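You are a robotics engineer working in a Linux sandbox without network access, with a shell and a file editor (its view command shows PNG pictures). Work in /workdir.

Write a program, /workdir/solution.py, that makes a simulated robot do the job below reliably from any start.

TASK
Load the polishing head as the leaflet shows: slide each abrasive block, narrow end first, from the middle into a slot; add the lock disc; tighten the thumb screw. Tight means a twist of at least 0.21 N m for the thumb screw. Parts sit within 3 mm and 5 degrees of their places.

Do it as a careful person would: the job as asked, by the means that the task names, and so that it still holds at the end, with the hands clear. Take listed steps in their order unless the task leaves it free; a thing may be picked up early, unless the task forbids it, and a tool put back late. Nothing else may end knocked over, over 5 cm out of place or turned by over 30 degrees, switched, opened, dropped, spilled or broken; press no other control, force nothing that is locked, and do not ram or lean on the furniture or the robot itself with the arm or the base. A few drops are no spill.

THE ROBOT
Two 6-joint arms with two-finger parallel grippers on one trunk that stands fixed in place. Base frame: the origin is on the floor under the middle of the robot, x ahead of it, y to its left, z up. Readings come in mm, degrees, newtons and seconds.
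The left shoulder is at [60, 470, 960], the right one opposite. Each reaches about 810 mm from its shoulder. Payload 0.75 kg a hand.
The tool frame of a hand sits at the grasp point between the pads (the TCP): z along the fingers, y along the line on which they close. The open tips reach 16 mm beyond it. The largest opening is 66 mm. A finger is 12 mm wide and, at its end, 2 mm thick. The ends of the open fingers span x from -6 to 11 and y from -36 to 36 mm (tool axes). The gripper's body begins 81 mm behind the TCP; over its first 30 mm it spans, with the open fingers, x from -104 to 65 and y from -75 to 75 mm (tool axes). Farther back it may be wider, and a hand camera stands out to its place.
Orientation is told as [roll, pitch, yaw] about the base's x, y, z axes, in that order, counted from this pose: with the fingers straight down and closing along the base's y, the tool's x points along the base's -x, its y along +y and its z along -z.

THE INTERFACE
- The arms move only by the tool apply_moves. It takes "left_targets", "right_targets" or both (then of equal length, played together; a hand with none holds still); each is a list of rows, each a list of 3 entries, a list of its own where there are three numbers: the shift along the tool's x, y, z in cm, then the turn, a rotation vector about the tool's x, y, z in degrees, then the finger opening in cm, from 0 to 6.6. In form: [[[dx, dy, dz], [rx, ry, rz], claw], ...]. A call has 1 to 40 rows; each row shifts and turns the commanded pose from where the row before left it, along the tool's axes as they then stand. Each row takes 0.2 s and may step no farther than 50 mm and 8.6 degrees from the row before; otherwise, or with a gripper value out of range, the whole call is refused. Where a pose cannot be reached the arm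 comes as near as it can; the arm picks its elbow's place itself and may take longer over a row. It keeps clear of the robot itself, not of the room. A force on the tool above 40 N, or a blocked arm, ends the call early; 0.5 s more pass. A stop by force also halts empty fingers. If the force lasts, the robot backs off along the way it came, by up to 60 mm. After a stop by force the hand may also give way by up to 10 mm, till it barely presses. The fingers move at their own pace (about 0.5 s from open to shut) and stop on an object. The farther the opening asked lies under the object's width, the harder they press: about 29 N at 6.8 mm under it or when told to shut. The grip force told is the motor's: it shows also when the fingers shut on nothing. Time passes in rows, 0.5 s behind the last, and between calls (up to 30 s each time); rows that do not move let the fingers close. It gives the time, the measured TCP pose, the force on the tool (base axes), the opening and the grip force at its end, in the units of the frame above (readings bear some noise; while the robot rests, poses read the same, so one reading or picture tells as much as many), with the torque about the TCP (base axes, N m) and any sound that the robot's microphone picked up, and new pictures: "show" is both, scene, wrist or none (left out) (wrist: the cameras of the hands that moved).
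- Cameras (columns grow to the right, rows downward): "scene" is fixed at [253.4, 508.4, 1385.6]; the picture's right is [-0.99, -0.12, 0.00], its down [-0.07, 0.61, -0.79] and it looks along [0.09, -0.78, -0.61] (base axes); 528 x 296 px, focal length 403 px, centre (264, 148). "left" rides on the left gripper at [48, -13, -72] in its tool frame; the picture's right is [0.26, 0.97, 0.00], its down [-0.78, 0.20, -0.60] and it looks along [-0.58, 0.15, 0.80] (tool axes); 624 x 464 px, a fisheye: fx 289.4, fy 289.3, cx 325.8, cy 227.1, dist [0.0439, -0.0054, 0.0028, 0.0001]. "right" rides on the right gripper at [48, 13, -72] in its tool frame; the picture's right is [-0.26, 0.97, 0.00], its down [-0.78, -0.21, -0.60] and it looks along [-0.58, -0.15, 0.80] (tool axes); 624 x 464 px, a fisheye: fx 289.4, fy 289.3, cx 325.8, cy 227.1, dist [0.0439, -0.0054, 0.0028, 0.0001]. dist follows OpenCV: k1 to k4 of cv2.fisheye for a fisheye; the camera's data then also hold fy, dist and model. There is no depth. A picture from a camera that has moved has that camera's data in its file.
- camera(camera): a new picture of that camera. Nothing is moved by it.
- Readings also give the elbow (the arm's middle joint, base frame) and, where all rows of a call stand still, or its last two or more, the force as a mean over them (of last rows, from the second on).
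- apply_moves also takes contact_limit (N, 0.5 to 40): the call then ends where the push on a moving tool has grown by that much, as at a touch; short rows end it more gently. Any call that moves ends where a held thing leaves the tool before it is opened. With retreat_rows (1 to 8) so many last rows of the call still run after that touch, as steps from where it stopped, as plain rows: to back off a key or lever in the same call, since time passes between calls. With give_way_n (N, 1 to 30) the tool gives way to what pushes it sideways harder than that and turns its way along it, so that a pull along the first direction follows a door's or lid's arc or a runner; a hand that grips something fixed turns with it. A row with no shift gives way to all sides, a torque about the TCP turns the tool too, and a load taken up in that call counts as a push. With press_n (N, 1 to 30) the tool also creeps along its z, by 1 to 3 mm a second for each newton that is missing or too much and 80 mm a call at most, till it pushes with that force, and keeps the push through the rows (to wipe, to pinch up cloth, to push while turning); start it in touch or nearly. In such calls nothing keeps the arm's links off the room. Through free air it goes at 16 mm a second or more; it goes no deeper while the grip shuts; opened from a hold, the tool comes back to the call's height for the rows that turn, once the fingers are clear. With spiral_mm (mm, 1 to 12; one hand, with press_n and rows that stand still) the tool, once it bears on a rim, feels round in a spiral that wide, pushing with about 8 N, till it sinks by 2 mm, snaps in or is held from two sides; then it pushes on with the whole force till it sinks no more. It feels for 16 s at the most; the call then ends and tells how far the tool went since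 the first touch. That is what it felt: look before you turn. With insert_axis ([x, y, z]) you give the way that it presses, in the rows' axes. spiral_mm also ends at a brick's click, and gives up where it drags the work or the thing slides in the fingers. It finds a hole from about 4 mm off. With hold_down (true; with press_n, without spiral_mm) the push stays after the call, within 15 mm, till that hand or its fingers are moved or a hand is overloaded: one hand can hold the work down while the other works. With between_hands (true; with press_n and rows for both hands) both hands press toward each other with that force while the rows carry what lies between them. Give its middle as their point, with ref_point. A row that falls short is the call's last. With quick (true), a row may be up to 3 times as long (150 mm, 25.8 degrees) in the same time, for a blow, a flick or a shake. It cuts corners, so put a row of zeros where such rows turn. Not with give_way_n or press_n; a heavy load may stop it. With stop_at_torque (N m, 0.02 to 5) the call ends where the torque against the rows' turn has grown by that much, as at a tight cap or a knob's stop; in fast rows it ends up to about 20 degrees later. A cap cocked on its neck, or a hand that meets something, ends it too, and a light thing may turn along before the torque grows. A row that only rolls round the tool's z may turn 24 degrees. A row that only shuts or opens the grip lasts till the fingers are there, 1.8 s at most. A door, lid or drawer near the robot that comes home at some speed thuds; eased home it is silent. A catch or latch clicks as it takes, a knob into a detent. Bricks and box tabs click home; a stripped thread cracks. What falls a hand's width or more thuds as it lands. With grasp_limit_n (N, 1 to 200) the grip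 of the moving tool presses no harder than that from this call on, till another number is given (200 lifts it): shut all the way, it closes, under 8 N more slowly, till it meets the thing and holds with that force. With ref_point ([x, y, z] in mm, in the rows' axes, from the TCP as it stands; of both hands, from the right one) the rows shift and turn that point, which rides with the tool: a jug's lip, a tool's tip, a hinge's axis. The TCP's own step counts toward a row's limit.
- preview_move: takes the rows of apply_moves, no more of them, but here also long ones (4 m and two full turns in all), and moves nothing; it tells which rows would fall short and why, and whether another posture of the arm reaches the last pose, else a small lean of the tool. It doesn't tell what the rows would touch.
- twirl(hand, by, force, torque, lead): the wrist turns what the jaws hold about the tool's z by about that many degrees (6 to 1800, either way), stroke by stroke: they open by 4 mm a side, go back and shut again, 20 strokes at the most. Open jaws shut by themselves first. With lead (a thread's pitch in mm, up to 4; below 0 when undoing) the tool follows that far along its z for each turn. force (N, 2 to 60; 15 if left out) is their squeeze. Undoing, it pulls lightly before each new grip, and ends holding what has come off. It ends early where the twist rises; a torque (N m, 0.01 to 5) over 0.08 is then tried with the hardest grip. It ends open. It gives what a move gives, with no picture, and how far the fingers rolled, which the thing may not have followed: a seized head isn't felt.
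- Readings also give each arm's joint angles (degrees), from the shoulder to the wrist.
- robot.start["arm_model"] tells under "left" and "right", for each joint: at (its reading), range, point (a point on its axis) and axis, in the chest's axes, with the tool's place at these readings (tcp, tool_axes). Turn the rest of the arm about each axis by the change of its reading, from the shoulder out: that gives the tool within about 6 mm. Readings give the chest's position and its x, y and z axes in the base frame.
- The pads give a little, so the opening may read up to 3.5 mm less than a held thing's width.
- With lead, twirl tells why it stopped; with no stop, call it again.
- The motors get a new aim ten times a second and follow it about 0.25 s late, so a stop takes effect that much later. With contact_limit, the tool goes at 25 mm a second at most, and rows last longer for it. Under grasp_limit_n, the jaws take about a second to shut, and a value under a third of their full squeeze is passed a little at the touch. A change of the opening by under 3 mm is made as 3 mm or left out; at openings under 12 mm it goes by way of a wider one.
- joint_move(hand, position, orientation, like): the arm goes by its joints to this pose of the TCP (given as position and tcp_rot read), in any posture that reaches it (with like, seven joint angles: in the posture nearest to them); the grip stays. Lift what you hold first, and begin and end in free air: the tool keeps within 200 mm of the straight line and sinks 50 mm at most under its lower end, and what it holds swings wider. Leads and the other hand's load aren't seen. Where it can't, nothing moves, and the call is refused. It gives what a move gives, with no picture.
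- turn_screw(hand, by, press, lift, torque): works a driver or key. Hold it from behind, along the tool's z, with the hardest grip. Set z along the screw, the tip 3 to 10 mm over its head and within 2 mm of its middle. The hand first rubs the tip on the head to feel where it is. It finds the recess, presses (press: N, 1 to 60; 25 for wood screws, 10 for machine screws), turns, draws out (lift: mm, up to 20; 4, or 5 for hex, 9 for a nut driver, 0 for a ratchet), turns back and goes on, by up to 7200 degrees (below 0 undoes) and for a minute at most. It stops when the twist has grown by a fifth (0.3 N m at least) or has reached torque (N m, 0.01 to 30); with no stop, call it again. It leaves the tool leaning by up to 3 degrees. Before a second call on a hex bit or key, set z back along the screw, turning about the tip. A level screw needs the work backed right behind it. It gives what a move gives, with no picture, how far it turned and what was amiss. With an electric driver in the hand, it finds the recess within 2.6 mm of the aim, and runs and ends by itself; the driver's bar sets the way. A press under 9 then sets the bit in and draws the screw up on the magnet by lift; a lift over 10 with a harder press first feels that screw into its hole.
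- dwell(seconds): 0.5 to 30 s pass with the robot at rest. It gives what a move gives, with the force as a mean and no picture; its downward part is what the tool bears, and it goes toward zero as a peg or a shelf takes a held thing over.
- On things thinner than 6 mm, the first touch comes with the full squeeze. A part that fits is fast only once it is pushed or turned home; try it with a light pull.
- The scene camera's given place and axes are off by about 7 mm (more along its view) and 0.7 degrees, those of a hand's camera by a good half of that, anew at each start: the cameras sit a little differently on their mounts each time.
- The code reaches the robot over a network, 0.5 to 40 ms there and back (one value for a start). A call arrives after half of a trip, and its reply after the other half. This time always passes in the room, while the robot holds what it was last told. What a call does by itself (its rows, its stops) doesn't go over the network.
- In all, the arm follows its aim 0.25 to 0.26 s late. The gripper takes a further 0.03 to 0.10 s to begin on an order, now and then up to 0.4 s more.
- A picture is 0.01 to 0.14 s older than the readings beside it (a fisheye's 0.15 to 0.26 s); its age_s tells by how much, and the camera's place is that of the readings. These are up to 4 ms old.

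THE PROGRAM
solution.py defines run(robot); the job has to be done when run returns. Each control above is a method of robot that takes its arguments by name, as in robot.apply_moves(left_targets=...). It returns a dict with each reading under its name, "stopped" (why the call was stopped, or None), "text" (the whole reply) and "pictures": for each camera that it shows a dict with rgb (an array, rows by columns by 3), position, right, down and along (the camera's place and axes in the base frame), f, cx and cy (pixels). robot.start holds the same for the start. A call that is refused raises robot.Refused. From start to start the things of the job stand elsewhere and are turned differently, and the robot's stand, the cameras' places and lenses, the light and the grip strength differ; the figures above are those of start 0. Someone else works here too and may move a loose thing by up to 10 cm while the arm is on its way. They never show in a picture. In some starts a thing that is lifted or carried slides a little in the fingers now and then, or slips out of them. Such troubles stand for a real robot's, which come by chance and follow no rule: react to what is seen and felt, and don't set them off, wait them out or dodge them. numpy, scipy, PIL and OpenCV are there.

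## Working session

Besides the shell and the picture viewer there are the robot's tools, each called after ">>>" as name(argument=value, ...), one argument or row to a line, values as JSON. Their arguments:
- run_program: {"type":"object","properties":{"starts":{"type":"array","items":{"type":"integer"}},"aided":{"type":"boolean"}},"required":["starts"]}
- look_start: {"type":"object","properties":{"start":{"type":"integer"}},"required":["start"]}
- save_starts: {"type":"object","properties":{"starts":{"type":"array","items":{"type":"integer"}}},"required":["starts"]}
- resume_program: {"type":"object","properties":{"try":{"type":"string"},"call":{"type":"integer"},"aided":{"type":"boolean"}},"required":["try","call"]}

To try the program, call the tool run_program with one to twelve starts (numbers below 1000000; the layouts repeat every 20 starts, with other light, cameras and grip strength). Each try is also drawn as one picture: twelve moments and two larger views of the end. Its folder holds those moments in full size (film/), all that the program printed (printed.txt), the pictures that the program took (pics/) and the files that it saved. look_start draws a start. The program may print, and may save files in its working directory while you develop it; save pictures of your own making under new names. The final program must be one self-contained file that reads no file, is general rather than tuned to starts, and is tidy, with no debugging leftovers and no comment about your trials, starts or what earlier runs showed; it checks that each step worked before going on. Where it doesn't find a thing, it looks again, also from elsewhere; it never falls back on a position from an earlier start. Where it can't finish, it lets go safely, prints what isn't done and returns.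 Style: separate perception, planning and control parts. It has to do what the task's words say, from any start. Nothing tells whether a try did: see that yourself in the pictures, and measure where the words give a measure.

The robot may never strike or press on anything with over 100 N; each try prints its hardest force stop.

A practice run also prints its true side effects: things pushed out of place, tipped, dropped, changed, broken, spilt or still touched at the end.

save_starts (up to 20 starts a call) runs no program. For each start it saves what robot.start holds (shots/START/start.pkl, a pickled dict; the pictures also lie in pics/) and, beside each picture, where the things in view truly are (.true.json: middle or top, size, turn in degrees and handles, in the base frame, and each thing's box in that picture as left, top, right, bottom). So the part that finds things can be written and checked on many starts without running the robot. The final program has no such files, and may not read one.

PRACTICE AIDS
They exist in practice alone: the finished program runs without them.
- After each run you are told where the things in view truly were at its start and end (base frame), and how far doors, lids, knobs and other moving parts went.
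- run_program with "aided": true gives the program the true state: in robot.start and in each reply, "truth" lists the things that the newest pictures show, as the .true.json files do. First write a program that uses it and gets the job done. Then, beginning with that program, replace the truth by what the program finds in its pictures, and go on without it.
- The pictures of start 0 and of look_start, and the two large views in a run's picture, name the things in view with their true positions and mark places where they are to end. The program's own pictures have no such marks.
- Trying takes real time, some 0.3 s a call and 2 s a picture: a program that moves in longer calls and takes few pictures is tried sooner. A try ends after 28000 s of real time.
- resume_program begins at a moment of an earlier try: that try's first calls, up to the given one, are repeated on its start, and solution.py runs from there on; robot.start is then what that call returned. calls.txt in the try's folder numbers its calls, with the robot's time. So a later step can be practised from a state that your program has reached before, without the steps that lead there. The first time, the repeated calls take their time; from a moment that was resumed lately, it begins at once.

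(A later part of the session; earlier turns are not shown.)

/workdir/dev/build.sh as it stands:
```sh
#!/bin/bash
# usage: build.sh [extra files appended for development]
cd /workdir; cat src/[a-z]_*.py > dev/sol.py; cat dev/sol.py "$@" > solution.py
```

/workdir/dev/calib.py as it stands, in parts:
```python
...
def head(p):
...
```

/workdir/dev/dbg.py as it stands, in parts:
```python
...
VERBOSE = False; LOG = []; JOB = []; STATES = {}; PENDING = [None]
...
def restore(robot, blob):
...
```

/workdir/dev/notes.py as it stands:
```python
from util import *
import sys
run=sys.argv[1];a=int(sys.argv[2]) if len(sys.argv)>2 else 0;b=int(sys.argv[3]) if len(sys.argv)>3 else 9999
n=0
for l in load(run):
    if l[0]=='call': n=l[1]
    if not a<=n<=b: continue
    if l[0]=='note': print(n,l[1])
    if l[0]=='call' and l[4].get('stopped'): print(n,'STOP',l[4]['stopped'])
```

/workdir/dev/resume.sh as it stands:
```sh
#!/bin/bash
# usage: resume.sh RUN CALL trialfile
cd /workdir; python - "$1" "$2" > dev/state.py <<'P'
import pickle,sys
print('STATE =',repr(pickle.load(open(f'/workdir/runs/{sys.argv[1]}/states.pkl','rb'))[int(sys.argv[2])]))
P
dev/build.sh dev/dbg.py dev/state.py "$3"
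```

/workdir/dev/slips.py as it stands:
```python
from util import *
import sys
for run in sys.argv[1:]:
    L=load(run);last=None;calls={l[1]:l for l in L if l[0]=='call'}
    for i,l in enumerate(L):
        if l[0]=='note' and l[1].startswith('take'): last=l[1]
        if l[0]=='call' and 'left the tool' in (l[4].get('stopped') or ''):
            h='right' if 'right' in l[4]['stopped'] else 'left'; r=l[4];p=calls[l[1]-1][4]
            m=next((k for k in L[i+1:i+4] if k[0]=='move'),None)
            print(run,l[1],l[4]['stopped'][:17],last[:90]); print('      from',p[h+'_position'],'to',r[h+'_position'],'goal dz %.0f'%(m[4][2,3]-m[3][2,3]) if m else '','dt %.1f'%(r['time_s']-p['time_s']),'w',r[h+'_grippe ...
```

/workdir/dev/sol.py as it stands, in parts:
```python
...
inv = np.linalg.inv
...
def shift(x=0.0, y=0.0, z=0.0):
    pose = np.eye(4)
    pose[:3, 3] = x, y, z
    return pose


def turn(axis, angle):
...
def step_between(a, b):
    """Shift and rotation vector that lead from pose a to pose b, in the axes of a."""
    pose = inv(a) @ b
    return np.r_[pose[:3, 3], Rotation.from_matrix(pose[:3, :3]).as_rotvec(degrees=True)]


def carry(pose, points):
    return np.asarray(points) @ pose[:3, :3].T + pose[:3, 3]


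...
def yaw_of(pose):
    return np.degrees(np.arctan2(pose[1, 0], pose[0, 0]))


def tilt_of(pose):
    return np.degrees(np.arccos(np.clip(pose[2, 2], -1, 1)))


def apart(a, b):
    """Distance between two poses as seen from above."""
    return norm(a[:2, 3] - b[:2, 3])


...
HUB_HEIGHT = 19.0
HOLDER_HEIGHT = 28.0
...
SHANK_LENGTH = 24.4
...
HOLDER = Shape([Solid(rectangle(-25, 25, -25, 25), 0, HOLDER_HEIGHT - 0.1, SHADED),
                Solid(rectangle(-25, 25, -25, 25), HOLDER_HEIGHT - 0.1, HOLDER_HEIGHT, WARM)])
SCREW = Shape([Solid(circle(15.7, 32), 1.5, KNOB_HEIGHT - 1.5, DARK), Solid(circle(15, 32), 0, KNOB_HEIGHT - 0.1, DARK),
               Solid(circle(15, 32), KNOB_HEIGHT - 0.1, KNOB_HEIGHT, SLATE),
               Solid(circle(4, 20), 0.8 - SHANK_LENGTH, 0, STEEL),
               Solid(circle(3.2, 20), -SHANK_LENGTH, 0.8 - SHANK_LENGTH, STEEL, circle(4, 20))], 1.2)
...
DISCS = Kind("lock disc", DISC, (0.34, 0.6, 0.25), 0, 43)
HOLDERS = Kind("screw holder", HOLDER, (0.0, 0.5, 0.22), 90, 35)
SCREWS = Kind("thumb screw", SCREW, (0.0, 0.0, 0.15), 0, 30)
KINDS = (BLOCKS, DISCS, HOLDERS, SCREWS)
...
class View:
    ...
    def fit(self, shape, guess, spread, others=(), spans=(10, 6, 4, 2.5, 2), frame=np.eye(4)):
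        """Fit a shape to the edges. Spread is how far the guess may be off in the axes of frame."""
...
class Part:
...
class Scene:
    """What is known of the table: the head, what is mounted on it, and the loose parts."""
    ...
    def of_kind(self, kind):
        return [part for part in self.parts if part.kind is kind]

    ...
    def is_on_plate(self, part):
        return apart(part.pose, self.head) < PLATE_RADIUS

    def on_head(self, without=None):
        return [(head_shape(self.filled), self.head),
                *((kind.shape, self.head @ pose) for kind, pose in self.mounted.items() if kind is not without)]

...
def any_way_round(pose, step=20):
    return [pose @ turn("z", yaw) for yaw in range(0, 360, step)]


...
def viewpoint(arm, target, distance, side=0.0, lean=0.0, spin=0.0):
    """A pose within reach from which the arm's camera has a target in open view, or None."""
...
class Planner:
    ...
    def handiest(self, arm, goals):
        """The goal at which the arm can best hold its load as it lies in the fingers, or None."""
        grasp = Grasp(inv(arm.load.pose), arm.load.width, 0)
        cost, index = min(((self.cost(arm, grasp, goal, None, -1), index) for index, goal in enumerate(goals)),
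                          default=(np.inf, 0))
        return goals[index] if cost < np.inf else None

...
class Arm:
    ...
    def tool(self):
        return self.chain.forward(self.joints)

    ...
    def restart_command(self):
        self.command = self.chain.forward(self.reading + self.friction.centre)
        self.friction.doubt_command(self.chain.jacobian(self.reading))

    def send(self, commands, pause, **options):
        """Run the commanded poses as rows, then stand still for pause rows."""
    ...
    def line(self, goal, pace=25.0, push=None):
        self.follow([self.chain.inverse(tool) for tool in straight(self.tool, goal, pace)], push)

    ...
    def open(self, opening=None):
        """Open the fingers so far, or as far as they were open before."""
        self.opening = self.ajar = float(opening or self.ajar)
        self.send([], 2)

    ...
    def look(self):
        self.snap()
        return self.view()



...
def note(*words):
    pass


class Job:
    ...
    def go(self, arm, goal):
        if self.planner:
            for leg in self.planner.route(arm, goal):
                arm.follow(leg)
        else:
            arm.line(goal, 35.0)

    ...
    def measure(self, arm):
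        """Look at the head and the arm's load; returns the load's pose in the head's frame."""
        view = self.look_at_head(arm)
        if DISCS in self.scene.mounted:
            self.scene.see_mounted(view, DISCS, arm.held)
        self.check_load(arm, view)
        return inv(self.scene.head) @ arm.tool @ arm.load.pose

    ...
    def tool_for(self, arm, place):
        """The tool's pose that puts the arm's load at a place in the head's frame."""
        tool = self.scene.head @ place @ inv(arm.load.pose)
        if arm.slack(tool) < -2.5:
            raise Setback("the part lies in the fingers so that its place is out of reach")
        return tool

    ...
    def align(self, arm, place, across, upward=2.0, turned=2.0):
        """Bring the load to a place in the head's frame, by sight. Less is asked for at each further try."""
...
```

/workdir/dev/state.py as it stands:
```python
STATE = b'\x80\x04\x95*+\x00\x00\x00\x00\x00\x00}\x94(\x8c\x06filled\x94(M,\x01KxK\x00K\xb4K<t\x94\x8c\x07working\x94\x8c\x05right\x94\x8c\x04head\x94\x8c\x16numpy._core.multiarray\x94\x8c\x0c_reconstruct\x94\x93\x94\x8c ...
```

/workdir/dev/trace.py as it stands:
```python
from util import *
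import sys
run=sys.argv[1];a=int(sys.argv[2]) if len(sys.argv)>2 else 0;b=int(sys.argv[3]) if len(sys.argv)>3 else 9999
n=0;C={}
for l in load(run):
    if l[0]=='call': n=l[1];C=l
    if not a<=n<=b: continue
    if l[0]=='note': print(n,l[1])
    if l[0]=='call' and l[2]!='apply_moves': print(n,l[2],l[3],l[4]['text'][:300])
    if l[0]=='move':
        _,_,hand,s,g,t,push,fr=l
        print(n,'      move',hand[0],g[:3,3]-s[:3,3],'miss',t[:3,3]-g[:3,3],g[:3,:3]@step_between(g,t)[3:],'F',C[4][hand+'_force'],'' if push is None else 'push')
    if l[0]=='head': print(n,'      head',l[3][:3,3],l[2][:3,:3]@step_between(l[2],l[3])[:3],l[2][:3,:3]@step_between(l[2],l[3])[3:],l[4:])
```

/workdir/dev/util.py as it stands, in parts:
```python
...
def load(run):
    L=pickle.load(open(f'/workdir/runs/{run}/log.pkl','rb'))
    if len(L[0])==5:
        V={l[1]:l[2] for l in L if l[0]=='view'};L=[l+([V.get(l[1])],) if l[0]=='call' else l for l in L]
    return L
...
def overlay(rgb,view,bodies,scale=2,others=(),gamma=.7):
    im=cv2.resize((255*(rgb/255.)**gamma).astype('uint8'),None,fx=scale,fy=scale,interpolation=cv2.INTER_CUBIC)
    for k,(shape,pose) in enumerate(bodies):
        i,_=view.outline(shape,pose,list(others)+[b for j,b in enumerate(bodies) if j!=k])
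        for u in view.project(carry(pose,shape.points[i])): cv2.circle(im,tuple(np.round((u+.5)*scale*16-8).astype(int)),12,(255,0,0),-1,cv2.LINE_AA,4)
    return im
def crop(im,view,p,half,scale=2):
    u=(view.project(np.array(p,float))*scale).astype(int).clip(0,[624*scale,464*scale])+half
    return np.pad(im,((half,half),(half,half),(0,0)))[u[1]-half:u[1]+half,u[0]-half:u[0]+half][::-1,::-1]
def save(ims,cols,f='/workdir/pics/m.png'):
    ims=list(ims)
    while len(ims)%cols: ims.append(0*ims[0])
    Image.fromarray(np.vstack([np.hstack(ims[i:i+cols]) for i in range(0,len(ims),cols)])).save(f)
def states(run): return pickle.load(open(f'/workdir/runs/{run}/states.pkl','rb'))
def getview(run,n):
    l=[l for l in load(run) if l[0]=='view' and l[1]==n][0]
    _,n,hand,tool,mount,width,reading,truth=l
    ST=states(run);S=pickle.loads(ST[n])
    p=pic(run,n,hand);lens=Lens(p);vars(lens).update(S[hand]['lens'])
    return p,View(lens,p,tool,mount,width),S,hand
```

```bash
cd /workdir/dev && python trace.py 028_start5 418 452; python trace.py 028_start5 488 497; for r in 028_start{2,3,4,6,7,12,14,15,16}; do echo $r; python notes.py $r | grep -E "tip|screw \[|down" | tail -6; done
```

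```text
418       head [ 533.58 -110.87  763.81] [-1.74 -2.93  0.25] [0.04 0.13 0.05] ([(0.82, 252, 56)],)
418   held [ 1.43  1.01 -0.47  0.69 -0.7   0.02] 0.61 165 30.0
418   above [ 0.12  7.77 52.18  1.34 -0.72  0.14]
419       move r [ -5.62  -3.14 -29.18] miss [0.79 1.16 3.39] [ 0.44 -0.45 -0.07] F [2.0, 2.4, 2.6] 
420       move r [-1.   -1.05 -3.27] miss [-0.16  0.08  1.73] [ 0.13 -0.12  0.21] F [1.5, 2.6, 2.8] 
421       move r [ 0.29 -0.23 -1.83] miss [ 0.32 -0.58 -1.58] [-0.05 -0.03  0.05] F [-5.5, -6.5, 0.5] 
422       move r [-0.29  0.58  1.62] miss [-0.47  0.32 -2.64] [-0.03  0.08  0.35] F [3.5, 3.5, -0.5] 
423       move r [ 0.51 -0.3   2.59] miss [-1.58 -1.39 -1.49] [-0.41  0.38  0.12] F [-8.2, -8.2, -1.0] 
424       move r [1.47 1.49 1.59] miss [-0.21 -0.62 -0.04] [-0.13  0.09  0.02] F [-9.2, -9.0, 0.1] 
425       head [ 533.9  -110.41  764.18] [0.32 0.46 0.38] [ 0.46 -0.45  0.25] ([(0.76, 307, 56)],)
425   held [-0.12 -0.07  0.09  0.04 -0.03  0.  ] 0.65 180 30.0
425   aligned [ 0.14 -0.53 -0.12 -0.73 -0.04 -0.2 ]
426       move r [  0.26   0.64 -17.87] miss [ 4.54  2.37 14.27] [ 0.39 -1.12  0.19] F [3.5, 2.6, 11.9] push
427       head [ 533.75 -110.71  764.17] [-0.14 -0.3  -0.01] [-0.31  0.29 -0.23] ([(0.69, 239, 56)],)
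427   held [-0.08 -0.1   0.06 -0.48  0.49  0.04] 0.62 176 30.0
427   tip 19.343694343678663
428       move r [-4.45 -2.7   3.65] miss [-0.58 -0.87 -4.22] [-0.22  0.36 -0.11] F [0.3, -1.0, -2.6] 
429       move r [0.6  0.84 4.21] miss [-1.13 -0.79 -3.83] [-0.45  0.37  0.01] F [2.7, 1.4, -3.3] 
430       move r [0.95 0.95 3.96] miss [-0.54 -0.38 -3.53] [-0.06  0.31 -0.26] F [5.0, 3.6, -3.3] 
431       move r [0.81 0.31 3.34] miss [-0.81 -0.23 -2.74] [-0.17  0.29  0.  ] F [0.2, 0.1, -4.3] 
432       move r [0.74 0.21 2.82] miss [-0.41 -0.22 -0.9 ] [-0.12  0.16 -0.03] F [-4.4, -2.9, -3.0] 
433       move r [0.44 0.4  0.66] miss [ 0.61  0.56 -0.11] [ 0.07 -0.15  0.16] F [2.0, 0.9, -1.6] 
434       move r [-0.55 -0.66 -0.15] miss [0.77 0.78 0.36] [ 0.2  -0.25  0.05] F [3.5, 2.2, -1.2] 
435       move r [-0.71 -0.87 -0.19] miss [ 1.23 -0.61  0.27] [-0.08 -0.25  0.09] F [2.9, 2.2, -0.3] 
436       move r [-1.18  0.59 -0.43] miss [ 0.12 -0.3   0.19] [-0.13 -0.03 -0.06] F [-1.2, -1.8, -1.5] 
437       head [ 533.84 -110.57  763.87] [ 0.08  0.14 -0.3 ] [ 0.13 -0.18  0.16] ([(0.77, 301, 56)],)
437   held [-0.07 -0.05  0.03 -0.17  0.24  0.03] 0.62 177 30.0
437   aligned [ 0.46  0.03  0.14 -0.75  0.24 -0.24]
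438       move r [ -0.41   0.44 -18.12] miss [ 5.96  3.04 14.37] [ 0.72 -1.23  0.14] F [3.3, 1.9, 10.4] push
439       head [ 534.07 -110.81  763.9 ] [ 0.23 -0.24  0.03] [0.   0.02 0.03] ([(0.73, 242, 56)],)
439   held [-0.05 -0.07  0.13 -0.42  0.32  0.03] 0.62 173 30.0
439   tip 19.431778567172906
440       move r [-4.4  -4.2   3.53] miss [-0.08  0.71 -1.94] [-0.14  0.11  0.1 ] F [6.3, 6.3, -3.0] 
441       move r [ 0.08 -0.65  1.95] miss [-0.62 -0.55 -1.71] [-0.16  0.32 -0.02] F [5.6, 4.2, -4.7] 
442       move r [0.56 0.6  1.76] miss [-0.14 -0.05 -1.23] [-0.02  0.06  0.03] F [8.1, 6.6, -3.3] 
443       move r [0.2  0.18 1.12] miss [ 0.33 -0.03 -0.79] [ 0.1  -0.05 -0.03] F [2.6, 1.2, -4.0] 
444       head [ 533.61 -110.7   763.84] [-0.46  0.11 -0.06] [ 0.1   0.02 -0.04] ([(0.71, 280, 56)],)
444   held [ 0.03  0.04 -0.1   0.01  0.04  0.08] 0.62 178 30.0
444   aligned [ 0.33  0.81 -0.66 -0.14 -0.01  0.05]
445       move r [ -0.87  -0.18 -17.34] miss [ 4.91  3.12 14.38] [ 0.64 -1.3   0.01] F [2.0, 1.0, 8.9] push
446       head [ 533.88 -110.81  763.83] [ 0.27 -0.11 -0.01] [-0.11  0.04 -0.02] ([(0.73, 248, 56)],)
446   held [-0.03 -0.04  0.07 -0.1   0.05  0.05] 0.63 173 30.0
446   tip 19.422442324012657
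447       move r [-4.66 -1.65  3.55] miss [ 0.25  1.46 -0.12] [ 0.42 -0.09 -0.01] F [8.8, 5.8, -4.3] 
448       move r [-0.2  -1.47 -0.01] miss [-0.51  0.25  0.35] [-0.06  0.02  0.06] F [1.2, 0.4, -0.8] 
449       head [ 533.55 -110.53  763.93] [-0.33  0.27  0.1 ] [ 0.01 -0.09  0.07] ([(0.78, 288, 56)],)
449   held [-0.01 -0.   -0.03  0.1  -0.09  0.03] 0.63 177 30.0
449   aligned [ 0.04  0.02  0.19  0.   -0.08 -0.01]
450       move r [ -0.07   0.14 -18.19] miss [ 4.66  2.69 14.76] [ 0.46 -1.03 -0.06] F [-6.2, -4.3, 9.3] push
451       head [ 534.   -110.68  764.3 ] [ 0.45 -0.15  0.37] [ 0.   -0.06  0.02] ([(0.71, 254, 56)],)
451   held [ 0.03  0.01  0.03 -0.07  0.05  0.06] 0.59 172 30.0
451   tip 19.380052201276307
452       move r [-5.79 -2.22  3.58] miss [2.92 1.07 1.73] [ 0.13 -0.43 -0.07] F [13.3, 10.3, -3.9] 
488       head [ 533.37 -110.24  763.8 ] [-0.77  0.87 -0.32] [-0.24  0.33 -0.28] ([(0.77, 325, 56)],)
488   held [ 0.13  0.02 -0.13  0.08 -0.2   0.08] 0.6 167 30.0
488   above [ 1.63 -0.59 52.84  0.9  -0.11  0.46]
489       move r [  0.77   3.66 -29.84] miss [-0.67  0.09 -0.24] [0.11 0.03 0.16] F [-5.0, -5.0, 0.8] 
490       head [ 533.39 -110.09  764.12] [0.02 0.15 0.32] [ 0.15 -0.13  0.09] ([(0.66, 267, 56)],)
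490   held [ 0.03  0.   -0.09 -0.03 -0.01  0.03] 0.57 176 30.0
490   aligned [-0.35 -0.48 -0.66 -0.19  0.01  0.1 ]
491       move r [  0.59  -0.18 -17.34] miss [1.64 0.07 2.65] [-0.02 -0.14 -0.32] F [2.0, 1.7, 4.8] push
492       head [ 533.51 -110.25  764.24] [ 0.12 -0.16  0.12] [-0.03 -0.07  0.09] ([(0.64, 242, 56)],)
492   held [-0.55 -0.44  0.29 -1.22  1.28  0.1 ] 0.47 155 30.0
492   tip 7.613805863960785
493       move r [ -2.01  -2.13 -12.58] miss [0.97 2.25 4.98] [ 0.28 -0.27 -0.19] F [11.6, 10.5, 1.2] push
494       head [ 533.37 -110.44  763.94] [-0.14 -0.19 -0.3 ] [0.02 0.08 0.02] ([(0.58, 233, 56)],)
494   held [ 0.2   0.16 -0.11  0.37 -0.26  0.03] 0.51 152 30.0
494   down [-1.74  2.1   0.16  0.79 -0.15 -0.08]
495       move r [0. 0. 0.] miss [0.02 0.19 0.1 ] [-0.05 -0.08  0.  ] F [-5.3, -4.6, 0.7] push
497       move r [ 0.  0. 45.] miss [-0.48 -0.02 -4.46] [-0.41  0.45  0.04] F [3.2, 3.0, -5.1] 
028_start2
246   down [-0.09 -0.08 -0.85  0.03  0.3  -0.23]
282   down [-1.17  0.31  0.88 -0.23  0.23 -0.12]
351 take right thumb screw [443.75 100.23 747.36] 3 lead 0.0 spin 60 lean 32 False
381   tip 5.566373027101893
383   down [-0.67 -0.79  0.03  0.07  0.    0.49]
387   screw [-1.11 -0.66  0.42  0.39 -0.46 -0.4 ]
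028_start3
218   down [-0.68  0.39  0.55 -0.18  0.1   0.09]
266 take right thumb screw [390.58  86.57 745.36] 25 lead 0.0 spin 40 lean 20 False
286   tip 19.26660334722235
290   tip 5.589547467665099
292   down [-0.62 -0.82 -0.11 -0.31  0.22 -0.16]
296   screw [-0.62 -0.52  0.63  0.29 -0.09  0.06]
028_start4
242   down [ 0.57  1.06  0.29  0.36 -0.22  0.  ]
277   down [-0.36  0.63 -0.01 -0.22  0.25  0.13]
335 take left thumb screw [342.53 157.14 746.02] 7 lead 0.0 spin 180 lean 28 False
359   tip 6.0836216243403385
361   down [ 0.43 -0.08 -0.61 -0.07 -0.13  0.47]
365   screw [ 1.22  0.38  0.75 -0.21 -0.15  0.21]
028_start6
222   down [ 0.74 -0.57  0.8  -0.17 -0.3  -0.04]
265   down [-0.07 -0.61 -0.   -0.07  0.09 -0.02]
317 take right thumb screw [336.47 112.29 748.95] 22 lead 0.0 spin 40 lean 20 False
345   tip 4.944348952305688
347   down [-0.89 -0.62  0.39 -0.67  0.34  0.08]
351   screw [-0.56 -0.6   0.96  0.28  0.27  0.27]
028_start7
352   down [-0.73  0.66  0.54  0.12  0.15 -0.05]
384   down [-0.88  0.87 -2.11  0.   -0.63 -0.01]
453 take right thumb screw [447.65  89.79 747.52] 0 lead 0.0 spin 60 lean 28 False
479   tip 5.2334119679085624
481   down [-0.16 -0.51 -1.   -0.99  0.14  0.09]
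485   screw [-0.87 -1.04  0.64  0.63 -0.22  0.45]
028_start12
224   down [-1.75  0.64 -1.11 -0.13 -0.56 -0.04]
249   down [-0.89  0.06  0.33 -0.16  0.06  0.05]
284   down [-0.43 -2.33 -4.88  0.87  0.22  0.02]
329 take left thumb screw [453.78 184.34 747.84] -1 lead 0.0 spin -120 lean 36 False
361   tip 6.110463955751406
363   down [ 0.8   0.92 -0.08  0.24 -0.11 -0.05]
028_start14
469   down [-0.14 -0.28  0.37  0.01  0.24  0.  ]
473 take right thumb screw [366.38   5.96 745.49] 24 lead 0.0 spin 100 lean 20 False
498   tip 6.351095912677025
500   down [ 0.18 -1.53  0.83 -0.65 -0.3   0.49]
504   screw [ 0.21 -0.77  0.23 -0.16 -0.04  0.26]
678   down [-0.05  0.97  0.03 -0.4  -0.05 -0.62]
028_start15
251   down [-3.58 -0.95 -0.92  0.09 -0.86  0.09]
275   down [-1.71  0.52  0.57 -0.05  0.44 -0.58]
365 take right thumb screw [456.66 113.93 747.18] -1 lead 0.0 spin 60 lean 36 False
401   tip 5.86619617201648
403   down [-0.15 -0.69 -0.18  0.23 -0.26  0.02]
407   screw [-0.86 -0.82  0.51  0.03 -0.28 -0.26]
028_start16
281   down [-0.27 -0.5   0.26  0.14 -0.18  0.11]
314   down [-2.73 -0.15 -0.16  0.03 -0.53 -0.4 ]
353 take right thumb screw [487.91  93.33 748.17] 14 lead 0.0 spin 40 lean 40 False
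377   tip 7.485053598058858
379   down [-1.25 -0.63 -0.36 -0.54  0.57  0.29]
383   screw [-1.1  -0.77  0.79  0.45 -0.48  0.4 ]
```

```bash
cd /workdir && grep -n -E "^ *(42[3-6]) " runs/028_start5/calls.txt | cut -c1-150; tail -2 runs/028_start5/calls.txt | cut -c1-150; cat > dev/tr_a.py <<'E'
def trial(robot):
    global VERBOSE; VERBOSE = True
    job = restore(robot, STATE); arm, scene = job.right, job.scene
    seen = job.measure(arm)
    place = shift(0, 0, SHANK_LENGTH) @ turn("z", yaw_of(seen))
    def over_disc(height, aside=(0, 0)):
        return shift(*scene.mounted[DISCS][:2, 3] + aside, height) @ place
    def tip():
        s = job.measure(arm)
        p = carry(s, [0, 0, -SHANK_LENGTH]) - scene.mounted[DISCS][:3, 3]
        note('tip', p, 'disc', scene.mounted[DISCS][:3, 3], 'tilt', tilt_of(s), arm.reply['right_force']); return p
    for k in range(4):
        job.align(arm, over_disc(HUB_HEIGHT + 4), 1.2, turned=2.5); tip()
        arm.line(job.tool_for(arm, over_disc(HUB_HEIGHT - 3)), 3.0, push=(0, 0, 0)); p = tip()
    for aside in ((3, 0), (0, 3), (-3, 0), (0, -3)):
        job.align(arm, over_disc(HUB_HEIGHT + 4, aside), 1.2, turned=2.5); tip()
        axis = list(arm.tool[:3, :3].T @ [0, 0, -1])
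        arm.send([], 2, press_n=5, spiral_mm=5, insert_axis=axis); print(arm.reply['text'][:200], [l for l in arm.reply['text'].splitlines() if 'spiral' in l or 'touch' in l])
        arm.restart_command(); tip()
        arm.line(shift(z=32) @ arm.tool, 6.0); tip()
E
dev/resume.sh 028_start5 425 dev/tr_a.py
```

```text
423:423 891.2 s apply_moves
424:424 892.5 s apply_moves
425:425 893.3 s apply_moves
426:426 896.3 s apply_moves
773 1482.7 s apply_moves
774 1490.2 s apply_moves
```

>>> resume_program(
  try="028_start5",
  call=425,
)

```text
start 5: the program ran to its end; ended at 1048 s after 78 calls; force stops 0; side effects: ph screw is still touched; picture: runs/030_start5/film.png
truly, at the start (base frame, mm): abrasive block middle [393.0, 186.0, 740.0], turned -69.0 degrees; abrasive block middle [360.0, 100.0, 740.0], turned 29.0 degrees; abrasive block middle [373.0, -9.0, 740.0], turned 3.0 degrees; abrasive block middle [330.0, -74.0, 740.0], turned -82.0 degrees; abrasive block middle [346.0, -269.0, 740.0], turned 156.0 degrees; abrasive block middle [364.0, -192.0, 740.0], turned -54.0 degrees; lock disc middle [462.0, 55.0, 729.0], turned -83.0 degrees; thumb screw middle [472.0, 181.0, 744.0], turned -78.0 degrees; screw holder middle [472.0, 181.0, 734.0], turned -75.0 degrees; polishing head middle [525.0, -110.0, 746.0], turned -90.0 degrees; laid stone strip middle [603.0, 102.0, 728.0], turned 44.0 degrees; laid stone strip middle [605.0, 207.0, 728.0], turned 44.0 degrees; laid stone strip middle [616.0, 154.0, 728.0], turned -46.0 degrees; laid stone strip middle [627.0, 101.0, 728.0], turned 44.0 degrees; laid stone strip middle [629.0, 206.0, 728.0], turned 44.0 degrees; laid stone strip middle [640.0, 153.0, 728.0], turned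 -46.0 degrees
truly, at the end (base frame, mm): abrasive block middle [468.0, -144.0, 784.0], turned -150.0 degrees; abrasive block middle [583.0, -77.0, 784.0], turned 30.0 degrees; abrasive block middle [467.0, -77.0, 784.0], turned 150.0 degrees; abrasive block middle [525.0, -177.0, 784.0], turned -90.0 degrees; abrasive block middle [525.0, -44.0, 784.0], turned 90.0 degrees; abrasive block middle [583.0, -143.0, 784.0], turned -30.0 degrees; lock disc middle [524.0, -112.0, 773.0], turned -110.0 degrees; thumb screw middle [523.0, -113.0, 785.0], turned -143.0 degrees; polishing head middle [525.0, -110.0, 746.0], turned -90.0 degrees; screw holder middle [340.0, -11.0, 734.0], turned -75.0 degrees; laid stone strip middle [603.0, 102.0, 728.0], turned 44.0 degrees; laid stone strip middle [627.0, 101.0, 728.0], turned 44.0 degrees; laid stone strip middle [651.0, 101.0, 728.0], turned 44.0 degrees; laid stone strip middle [674.0, 100.0, 728.0], turned 44.0 degrees; leaflet middle [809.0, -145.0, 853.0], turned -90.0 degrees; laid stone strip middle [698.0, 100.0, 728.0], turned 44.0 degrees
15] tilt 3.095816495189889 [8.6, 9.9, 7.5]
51   held [ 0.   -0.04  0.    0.06 -0.1   0.04] 0.62 173 30.0
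51 tip [  8.33 -15.63  25.27] disc [-0.7   0.03  0.04] tilt 0.8793453176246413 [-1.5, -0.4, -5.3]
61   held [-0.02 -0.02  0.   -0.06  0.12  0.05] 0.65 177 30.0
61   aligned [-0.53  0.05 -0.02 -0.06  0.02 -0.03]
62   held [ 0.01  0.01 -0.01  0.05 -0.11  0.04] 0.64 176 30.0
62 tip [-0.36  3.05 23.01] disc [-0.75  0.23  0.04] tilt 0.09282171554457351 [-0.7, -0.3, -0.8]
time_s: 1011.6
left_position: [285.2, 407.0, 1002.8]
left_tcp_rot: [4.0, -2.3, -1.6]
left_force: [0.2, 0.4, 0.7]
left_mean force: [0.08, -0.05, 0.01]
left_wrist_torque: [-0.02, 0.01, -0.03]
left_gripp ['the right tool went since the first touch: [-0.7, -7.0, -0.1]']
64   held [-0.13 -0.05  0.14 -0.31  0.42  0.03] 0.65 174 30.0
64 tip [ 3.86  2.89 19.35] disc [-0.85 -0.31  0.31] tilt 2.391901274508017 [9.7, 10.6, 8.1]
66   held [ 0.04 -0.01 -0.05  0.1  -0.14  0.08] 0.67 173 30.0
66 tip [  5.12 -12.85  27.7 ] disc [-0.67 -0.49  0.17] tilt 0.6272863959071948 [1.4, 1.8, -4.9]
76   held [-0.13 -0.09  0.09 -0.25  0.28  0.01] 0.66 165 30.0
76   aligned [-1.11  0.03  0.78 -0.19  0.51 -0.2 ]
77   held [ 0.06  0.03 -0.04  0.07 -0.08  0.01] 0.6 164 30.0
77 tip [-4.08  0.24 23.49] disc [-0.71 -0.35  0.3 ] tilt 0.42039621476159944 [0.4, 1.3, 0.4]
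  #78 STOP stopped in row 2 (right hand): it sank and bears again, or is held from two sides; the commanded pose is now the measured one
78 !! the right arm was stopped: stopped in row 2 (right hand): it sank and bears again, or is held from two sides; the commanded pose is now the measured one
Traceback (most recent call last):
  File "solution.py", line 1782, in run
    try: globals().get('trial', _run)(spy)
         ~~~~~~~~~~~~~~~~~~~~~~~~~~~~^^^^^
  File "solution.py", line 1817, in trial
    arm.send([], 2, press_n=5, spiral_mm=5, insert_axis=axis); print(arm.reply['text'][:200], [l for l in arm.reply['text'].splitlines() if 'spiral' in l or 'touch' in l])
    ~~~~~~~~^^^^^^^^^^^^^^^^^^^^^^^^^^^^^^^^^^^^^^^^^^^^^^^^^
  File "solution.py", line 1796, in _spy_send
    try: return _send(self, *a, **k)
                ~~~~~^^^^^^^^^^^^^^^
  File "solution.py", line 1073, in send
    raise Setback(f"the {self.hand} arm was stopped: {self.reply['stopped']}")
<run_path>.Setback: the right arm was stopped: stopped in row 2 (right hand): it sank and bears again, or is held from two sides; the commanded pose is now the measured one

calls 78 robot time 1048.1 cpu 9
```

```bash
cd /workdir && grep -v held runs/030_start5/printed.txt | grep -E "tip|touch|STOP" | cut -c1-200
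```

```text
6 tip [ 0.27 -0.19 23.28] disc [-0.67  1.78  0.15] tilt 0.4072676343395169 [-2.7, -2.5, -0.5]
8 tip [ 0.82  1.96 19.17] disc [-0.63  1.83  0.14] tilt 0.3822439702167003 [-3.3, -3.0, 3.9]
15 tip [ 0.29 -0.08 24.08] disc [-0.7   1.79  0.17] tilt 0.2128062122906937 [-0.9, -2.0, -0.8]
17 tip [ 1.37  2.62 21.72] disc [-0.68  1.82  0.16] tilt 0.8003286892288167 [3.6, 1.5, 3.0]
28 tip [ 0.52  0.64 23.61] disc [-0.67  1.78  0.2 ] tilt 0.2667468804086912 [4.6, 3.1, -0.2]
30 tip [-0.    0.43 18.27] disc [-0.67  1.8   0.23] tilt 0.5724653277197943 [-0.6, -1.8, 2.5]
40 tip [ 0.74  1.26 22.98] disc [-0.79  0.67  0.17] tilt 0.42756428375688477 [-4.7, -3.2, -1.4]
42 tip [ 1.32  2.49 20.42] disc [-0.73  0.65  0.2 ] tilt 0.6870058529748421 [2.7, 2.1, 1.6]
47 tip [ 3.52  0.06 22.55] disc [-0.81  0.63  0.17] tilt 0.23132808282080913 [1.3, 1.6, -3.3]
left_gripper ['the right tool went since the first touch: [-1.2, -6.4, -0.2]']
49 tip [ 6.86  0.94 19.31] disc [-0.72  0.16  0.15] tilt 3.095816495189889 [8.6, 9.9, 7.5]
51 tip [  8.33 -15.63  25.27] disc [-0.7   0.03  0.04] tilt 0.8793453176246413 [-1.5, -0.4, -5.3]
62 tip [-0.36  3.05 23.01] disc [-0.75  0.23  0.04] tilt 0.09282171554457351 [-0.7, -0.3, -0.8]
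left_gripp ['the right tool went since the first touch: [-0.7, -7.0, -0.1]']
64 tip [ 3.86  2.89 19.35] disc [-0.85 -0.31  0.31] tilt 2.391901274508017 [9.7, 10.6, 8.1]
66 tip [  5.12 -12.85  27.7 ] disc [-0.67 -0.49  0.17] tilt 0.6272863959071948 [1.4, 1.8, -4.9]
77 tip [-4.08  0.24 23.49] disc [-0.71 -0.35  0.3 ] tilt 0.42039621476159944 [0.4, 1.3, 0.4]
    arm.send([], 2, press_n=5, spiral_mm=5, insert_axis=axis); print(arm.reply['text'][:200], [l for l in arm.reply['text'].splitlines() if 'spiral' in l or 'touch' in l])
```

```bash
cd /workdir/dev && cat > t30.py <<'E'
from util import *
import sys
KN={k.name:k for k in KINDS}
def scene_of(S):
    sc=Scene(S['head']);sc.table=S['table'];sc.filled=tuple(S['filled']);sc.mounted={KN[a]:b for a,b in S['mounted']};sc.parts=[Part(KN[a],b,c) for a,b,c in S['parts']];sc.places=S['places'];return sc
if __name__=='__main__':
  for run in sys.argv[1:]:
    L=load(run);ST=states(run);out={'hole+':[],'hole-':[],'holder+':[],'holder-':[]}
    for l in L:
        if l[0]!='view' or ST.get(l[1]) is None: continue
        S=pickle.loads(ST[l[1]])
        if len(S['filled'])<6: continue
        p,v,S,hand=getview(run,l[1]);sc=scene_of(S)
        ld=S[hand]['load'];held=[(KN[ld[0]].shape,v.tool@ld[1])] if ld else []
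        spread=(8,8,1.5,.4,.4,.01)
        if DISCS in sc.mounted and not ld:
            there=SCREWS in sc.mounted or any(sc.is_on_plate(q) for q in sc.of_kind(SCREWS))
            g=sc.head@sc.mounted.get(SCREWS,shift(z=SHANK_LENGTH))
            f=v.fit(SCREW,g,spread,sc.on_head(SCREWS),(8,6,4,3,2))
            if f.count>=70: out['hole+' if there else 'hole-'].append(round(f.score,2))
        for h in sc.of_kind(HOLDERS):
            there=any(apart(q.pose,h.pose)<10 for q in sc.of_kind(SCREWS))
            f=v.fit(SCREW,h.pose@shift(z=HOLDER_HEIGHT),spread,[(HOLDER,h.pose)]+sc.on_head()+held,(8,6,4,3,2))
            if f.count>=70: out['holder+' if there else 'holder-'].append(round(f.score,2))
    print(run,{k:(len(x),min(x),float(np.median(x)),max(x)) for k,x in out.items() if x})
E
OMP_NUM_THREADS=1 python t30.py 028_start{2,3,4,5,6,7,12,14,15,16}; python slips.py 028_start{3,7,13,14}
```

```text
028_start2 {'hole+': (8, 0.36, 0.495, 0.63), 'hole-': (1, 0.27, 0.27, 0.27), 'holder+': (6, 0.62, 0.645, 0.76)}
028_start3 {'hole+': (9, 0.42, 0.55, 0.8), 'hole-': (1, 0.23, 0.23, 0.23), 'holder+': (7, 0.72, 0.75, 0.8), 'holder-': (2, 0.13, 0.14, 0.15)}
028_start4 {'hole+': (8, 0.4, 0.505, 0.67), 'hole-': (1, 0.32, 0.32, 0.32), 'holder+': (4, 0.55, 0.71, 0.83), 'holder-': (1, 0.14, 0.14, 0.14)}
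028_start5 {'hole+': (17, 0.59, 0.74, 0.82), 'hole-': (1, 0.05, 0.05, 0.05), 'holder+': (5, 0.55, 0.82, 0.97), 'holder-': (6, 0.02, 0.195, 0.38)}
028_start6 {'hole+': (8, 0.44, 0.52, 0.7), 'hole-': (1, 0.06, 0.06, 0.06), 'holder+': (8, 0.65, 0.765, 0.86), 'holder-': (2, 0.12, 0.175, 0.23)}
028_start7 {'hole+': (8, 0.39, 0.45999999999999996, 0.72), 'hole-': (1, 0.05, 0.05, 0.05), 'holder+': (11, 0.58, 0.68, 0.85)}
028_start12 {'hole+': (1, 0.4, 0.4, 0.4), 'hole-': (131, 0.21, 0.7, 0.92), 'holder+': (4, 0.49, 0.61, 0.73), 'holder-': (103, 0.01, 0.06, 0.33)}
028_start14 {'hole+': (9, 0.32, 0.45, 0.64), 'hole-': (2, 0.1, 0.10500000000000001, 0.11), 'holder+': (6, 0.69, 0.755, 0.77), 'holder-': (6, 0.04, 0.19, 0.83)}
028_start15 {'hole+': (8, 0.49, 0.535, 0.72), 'hole-': (1, 0.29, 0.29, 0.29), 'holder+': (6, 0.6, 0.685, 0.82), 'holder-': (6, 0.05, 0.1, 0.14)}
028_start16 {'hole+': (8, 0.49, 0.575, 0.76), 'hole-': (1, 0.08, 0.08, 0.08), 'holder+': (6, 0.63, 0.7350000000000001, 0.88), 'holder-': (6, 0.11, 0.13, 0.17)}
028_start3 41 stopped in row 9  take right abrasive block [ 391.65 -359.65  716.55] -19 lead 0.16 spin 0 lean 0 False
      from [390.5, -362.7, 750.6] to [389.4, -361.9, 822.7] goal dz 74 dt 2.6 w 0.0 []
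028_start7 123 stopped in row 7  take right abrasive block [370.95 -18.62 718.77] 47 lead 0.3 spin 0 lean 0 False
      from [372.7, -13.9, 752.3] to [372.4, -14.3, 822.9] goal dz 74 dt 2.3 w 0.0 []
028_start7 309 stopped in row 7  take right abrasive block [373.82  -1.46 717.13] -96 lead 0.62 spin 180 lean 0 False
      from [371.8, 5.2, 754.1] to [371.6, 5.7, 831.6] goal dz 117 dt 2.4 w 0.0 []
028_start7 329 stopped in row 7  take right abrasive block [373.34   1.16 718.72] -91 lead 0.05 spin 180 lean 0 False
      from [370.9, 8.5, 754.0] to [370.2, 8.4, 832.2] goal dz 102 dt 2.5 w 0.0 []
028_start13 43 stopped in row 9  take right abrasive block [ 372.1  -295.49  717.  ] 28 lead 0.16 spin 0 lean 0 False
      from [374.0, -285.4, 821.6] to [411.8, -259.6, 825.0] goal dz 6 dt 2.6 w 0.0 []
028_start14 261 stopped in row 5  take left abrasive block [374.12 140.73 716.83] -78 lead 0.35 spin 0 lean 0 [354.91  -5.96
      from [366.7, 164.1, 751.7] to [364.9, 165.4, 779.2] goal dz 30 dt 2.3 w 0.0 []
```

```bash
cd /workdir/dev && cat > t31.py <<'E'
from t30 import *
ims=[]
for run in sys.argv[1:]:
    L=load(run);ST=states(run);c=[]
    for l in L:
        if l[0]!='view' or ST.get(l[1]) is None: continue
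        S=pickle.loads(ST[l[1]])
        if len(S['filled'])<6: continue
        sc=scene_of(S)
        if S[l[2]]['load'] or not (SCREWS in sc.mounted or any(sc.is_on_plate(q) for q in sc.of_kind(SCREWS))): continue
        p,v,S,hand=getview(run,l[1])
        g=sc.head@sc.mounted.get(SCREWS,shift(z=SHANK_LENGTH))
        f=v.fit(SCREW,g,(8,8,1.5,.4,.4,.01),sc.on_head(SCREWS),(8,6,4,3,2))
        if f.count>=70: c.append((f.score,l[1],p,v,f,sc))
    s,n,p,v,f,sc=min(c,key=lambda c:c[0]);print(run,n,s,f.count,step_between(sc.head,f.pose))
    ims.append(crop(overlay(p['rgb'],v,[(SCREW,f.pose)],3,sc.on_head(SCREWS),.6),v,f.pose[:3,3],250,3))
save(ims,3)
E
OMP_NUM_THREADS=1 python t31.py 028_start{2,3,4,7,12,14}
```

```text
028_start2 462 0.35918148021821666 192 [ 0.7  -0.16 22.15  0.02 -0.37 49.6 ]
028_start3 353 0.4249002171313161 175 [ 0.98 -0.02 23.6   0.34 -0.09 10.06]
028_start4 383 0.3999910569039 182 [ 1.19 -0.28 25.5   0.34  0.98 90.21]
028_start7 578 0.3894657208748711 172 [ 0.79  0.19 21.8   0.26 -0.13 -9.54]
028_start12 367 0.39550416214086903 190 [-0.97  0.59 24.6   0.08  0.04  0.  ]
028_start14 614 0.3231944503017881 179 [ 1.27  0.18 21.9  -0.41  0.43 -9.74]
```

View /workdir/pics/m.png

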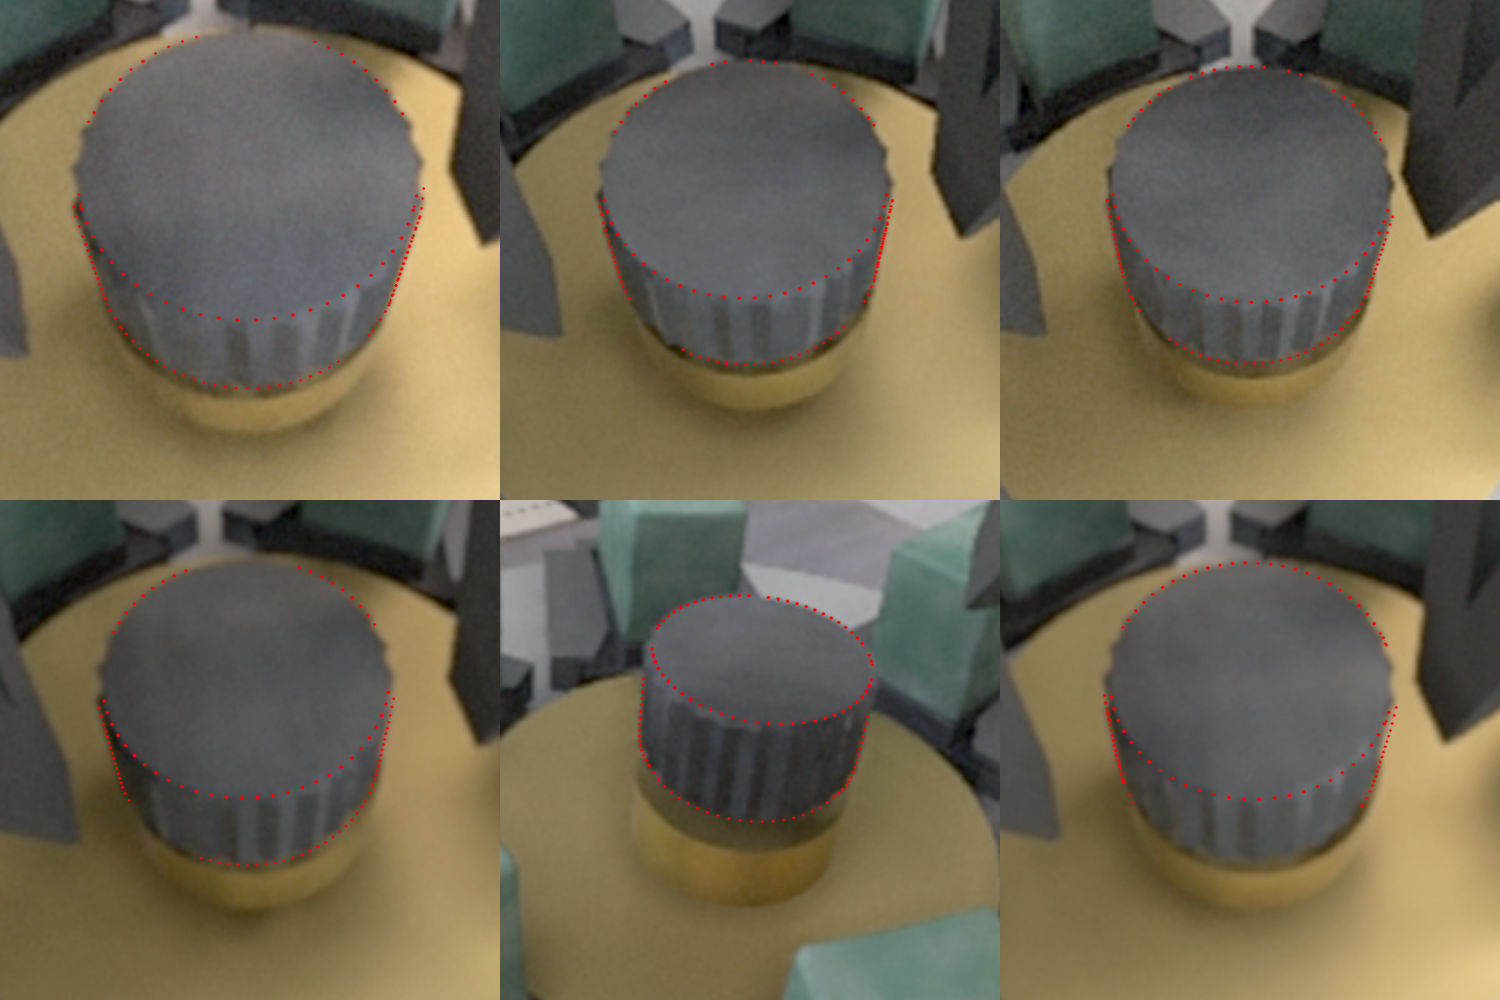

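```bash
cd /workdir && cat > dev/tr_a.py <<'E'
def trial(robot):
    global VERBOSE; VERBOSE = True
    job = restore(robot, STATE); arm, scene = job.right, job.scene
    spot = shift(400, -250, scene.table + SHANK_LENGTH + 50)
    goal = job.planner.handiest(arm, any_way_round(spot))
    job.go(arm, goal @ inv(arm.load.pose))
    arm.load = None; arm.open()
    for k in range(3):
        arm.send([], 5); arm.look(); print([t for t in robot.truth if 'screw' in t['name'] and 'holder' not in t['name']])
    for stance in ((200, 0, 0, 0), (150, 30, 20, 40), (120, -30, 20, -40)):
        job.go(arm, viewpoint(arm, np.array([400, -250, scene.table]), *stance)); arm.look()
    print([t for t in robot.truth if 'screw' in t['name'] and 'holder' not in t['name']])
E
dev/resume.sh 028_start5 425 dev/tr_a.py
```

```text
(no output)
```

>>> resume_program(
  try="028_start5",
  call=425,
  aided=true,
)

```text
start 5: the program ran to its end; ended at 920 s after 16 calls; force stops 0; side effects: none; picture: runs/031_start5/film.png
truly, at the start (base frame, mm): abrasive block middle [393.0, 186.0, 740.0], turned -69.0 degrees; abrasive block middle [360.0, 100.0, 740.0], turned 29.0 degrees; abrasive block middle [373.0, -9.0, 740.0], turned 3.0 degrees; abrasive block middle [330.0, -74.0, 740.0], turned -82.0 degrees; abrasive block middle [346.0, -269.0, 740.0], turned 156.0 degrees; abrasive block middle [364.0, -192.0, 740.0], turned -54.0 degrees; lock disc middle [462.0, 55.0, 729.0], turned -83.0 degrees; thumb screw middle [472.0, 181.0, 744.0], turned -78.0 degrees; screw holder middle [472.0, 181.0, 734.0], turned -75.0 degrees; polishing head middle [525.0, -110.0, 746.0], turned -90.0 degrees; laid stone strip middle [603.0, 102.0, 728.0], turned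 44.0 degrees; laid stone strip middle [605.0, 207.0, 728.0], turned 44.0 degrees; laid stone strip middle [616.0, 154.0, 728.0], turned -46.0 degrees; laid stone strip middle [627.0, 101.0, 728.0], turned 44.0 degrees; laid stone strip middle [629.0, 206.0, 728.0], turned 44.0 degrees; laid stone strip middle [640.0, 153.0, 728.0], turned -46.0 degrees
truly, at the end (base frame, mm): abrasive block middle [468.0, -144.0, 784.0], turned -150.0 degrees; abrasive block middle [583.0, -77.0, 784.0], turned 30.0 degrees; abrasive block middle [467.0, -77.0, 784.0], turned 150.0 degrees; abrasive block middle [525.0, -177.0, 784.0], turned -90.0 degrees; abrasive block middle [525.0, -44.0, 784.0], turned 90.0 degrees; abrasive block middle [583.0, -143.0, 784.0], turned -30.0 degrees; lock disc middle [526.0, -109.0, 773.0], turned -110.0 degrees; thumb screw middle [395.0, -244.0, 741.0], turned -93.0 degrees; polishing head middle [525.0, -110.0, 746.0], turned -90.0 degrees; screw holder middle [340.0, -11.0, 734.0], turned -75.0 degrees; broken stone strip middle [583.0, 478.0, 724.0], turned -28.0 degrees; laid stone strip middle [608.0, 312.0, 728.0], turned 44.0 degrees; laid stone strip middle [621.0, 364.0, 728.0], turned -46.0 degrees
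[{'name': 'thumb screw', 'centre': [395.0, -244.0, 741.0], 'size': [32.0, 32.0, 42.0], 'yaw': -93.0, 'tilt': 0, 'foot_top_z': [720.0, 761.0]}]
[{'name': 'thumb screw', 'centre': [395.0, -244.0, 741.0], 'size': [32.0, 32.0, 42.0], 'yaw': -93.0, 'tilt': 0, 'foot_top_z': [720.0, 761.0]}]
[{'name': 'thumb screw', 'centre': [395.0, -244.0, 741.0], 'size': [32.0, 32.0, 42.0], 'yaw': -93.0, 'tilt': 0, 'foot_top_z': [720.0, 761.0]}]
[{'name': 'thumb screw', 'centre': [395.0, -244.0, 741.0], 'size': [32.0, 32.0, 42.0], 'yaw': -93.0, 'tilt': 0, 'foot_top_z': [720.0, 761.0]}]
calls 16 robot time 920.4 cpu 0
```

```bash
cd /workdir && ls runs/031_start5/pics; cat > dev/t32.py <<'E'
import sys,glob,numpy as np
from PIL import Image
fs=sorted(glob.glob(f'/workdir/runs/{sys.argv[1]}/pics/*_right.png')+glob.glob(f'/workdir/runs/{sys.argv[1]}/pics/*_left.png'))
sel=[fs[int(i)] for i in sys.argv[2:]];print(sel)
ims=[(255*(np.array(Image.open(f).convert('RGB'))/255.)**.7).astype('uint8')[::-1,::-1] for f in sel]
while len(ims)%2: ims.append(0*ims[0])
Image.fromarray(np.vstack([np.hstack(ims[i:i+2]) for i in range(0,len(ims),2)])).save('/workdir/pics/m.png')
E
python dev/t32.py 031_start5 -4 -3 -2 -1
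```

```text
479_right.json
479_right.png
485_right.json
485_right.png
487_right.json
487_right.png
489_right.json
489_right.png
491_right.json
491_right.png
493_right.json
493_right.png
495_right.json
495_right.png
['/workdir/runs/031_start5/pics/489_right.png', '/workdir/runs/031_start5/pics/491_right.png', '/workdir/runs/031_start5/pics/493_right.png', '/workdir/runs/031_start5/pics/495_right.png']
```

View /workdir/pics/m.png

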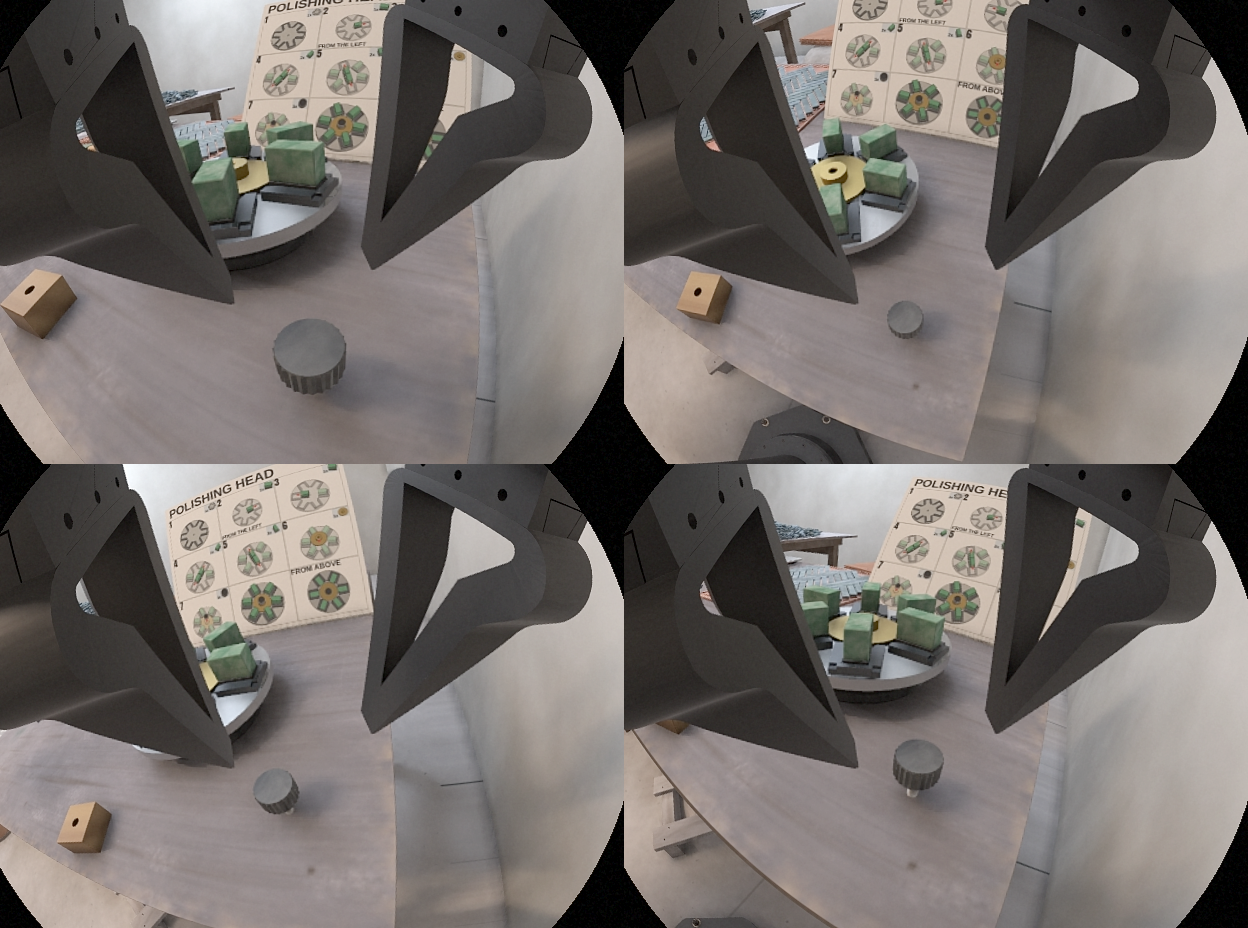

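```bash
cd /workdir && sed -i 's/job.go(arm, goal @ inv(arm.load.pose))/job.go(arm, goal @ turn("y", 12) @ inv(arm.load.pose))/' dev/tr_a.py && dev/resume.sh 028_start5 425 dev/tr_a.py
```

```text
(no output)
```

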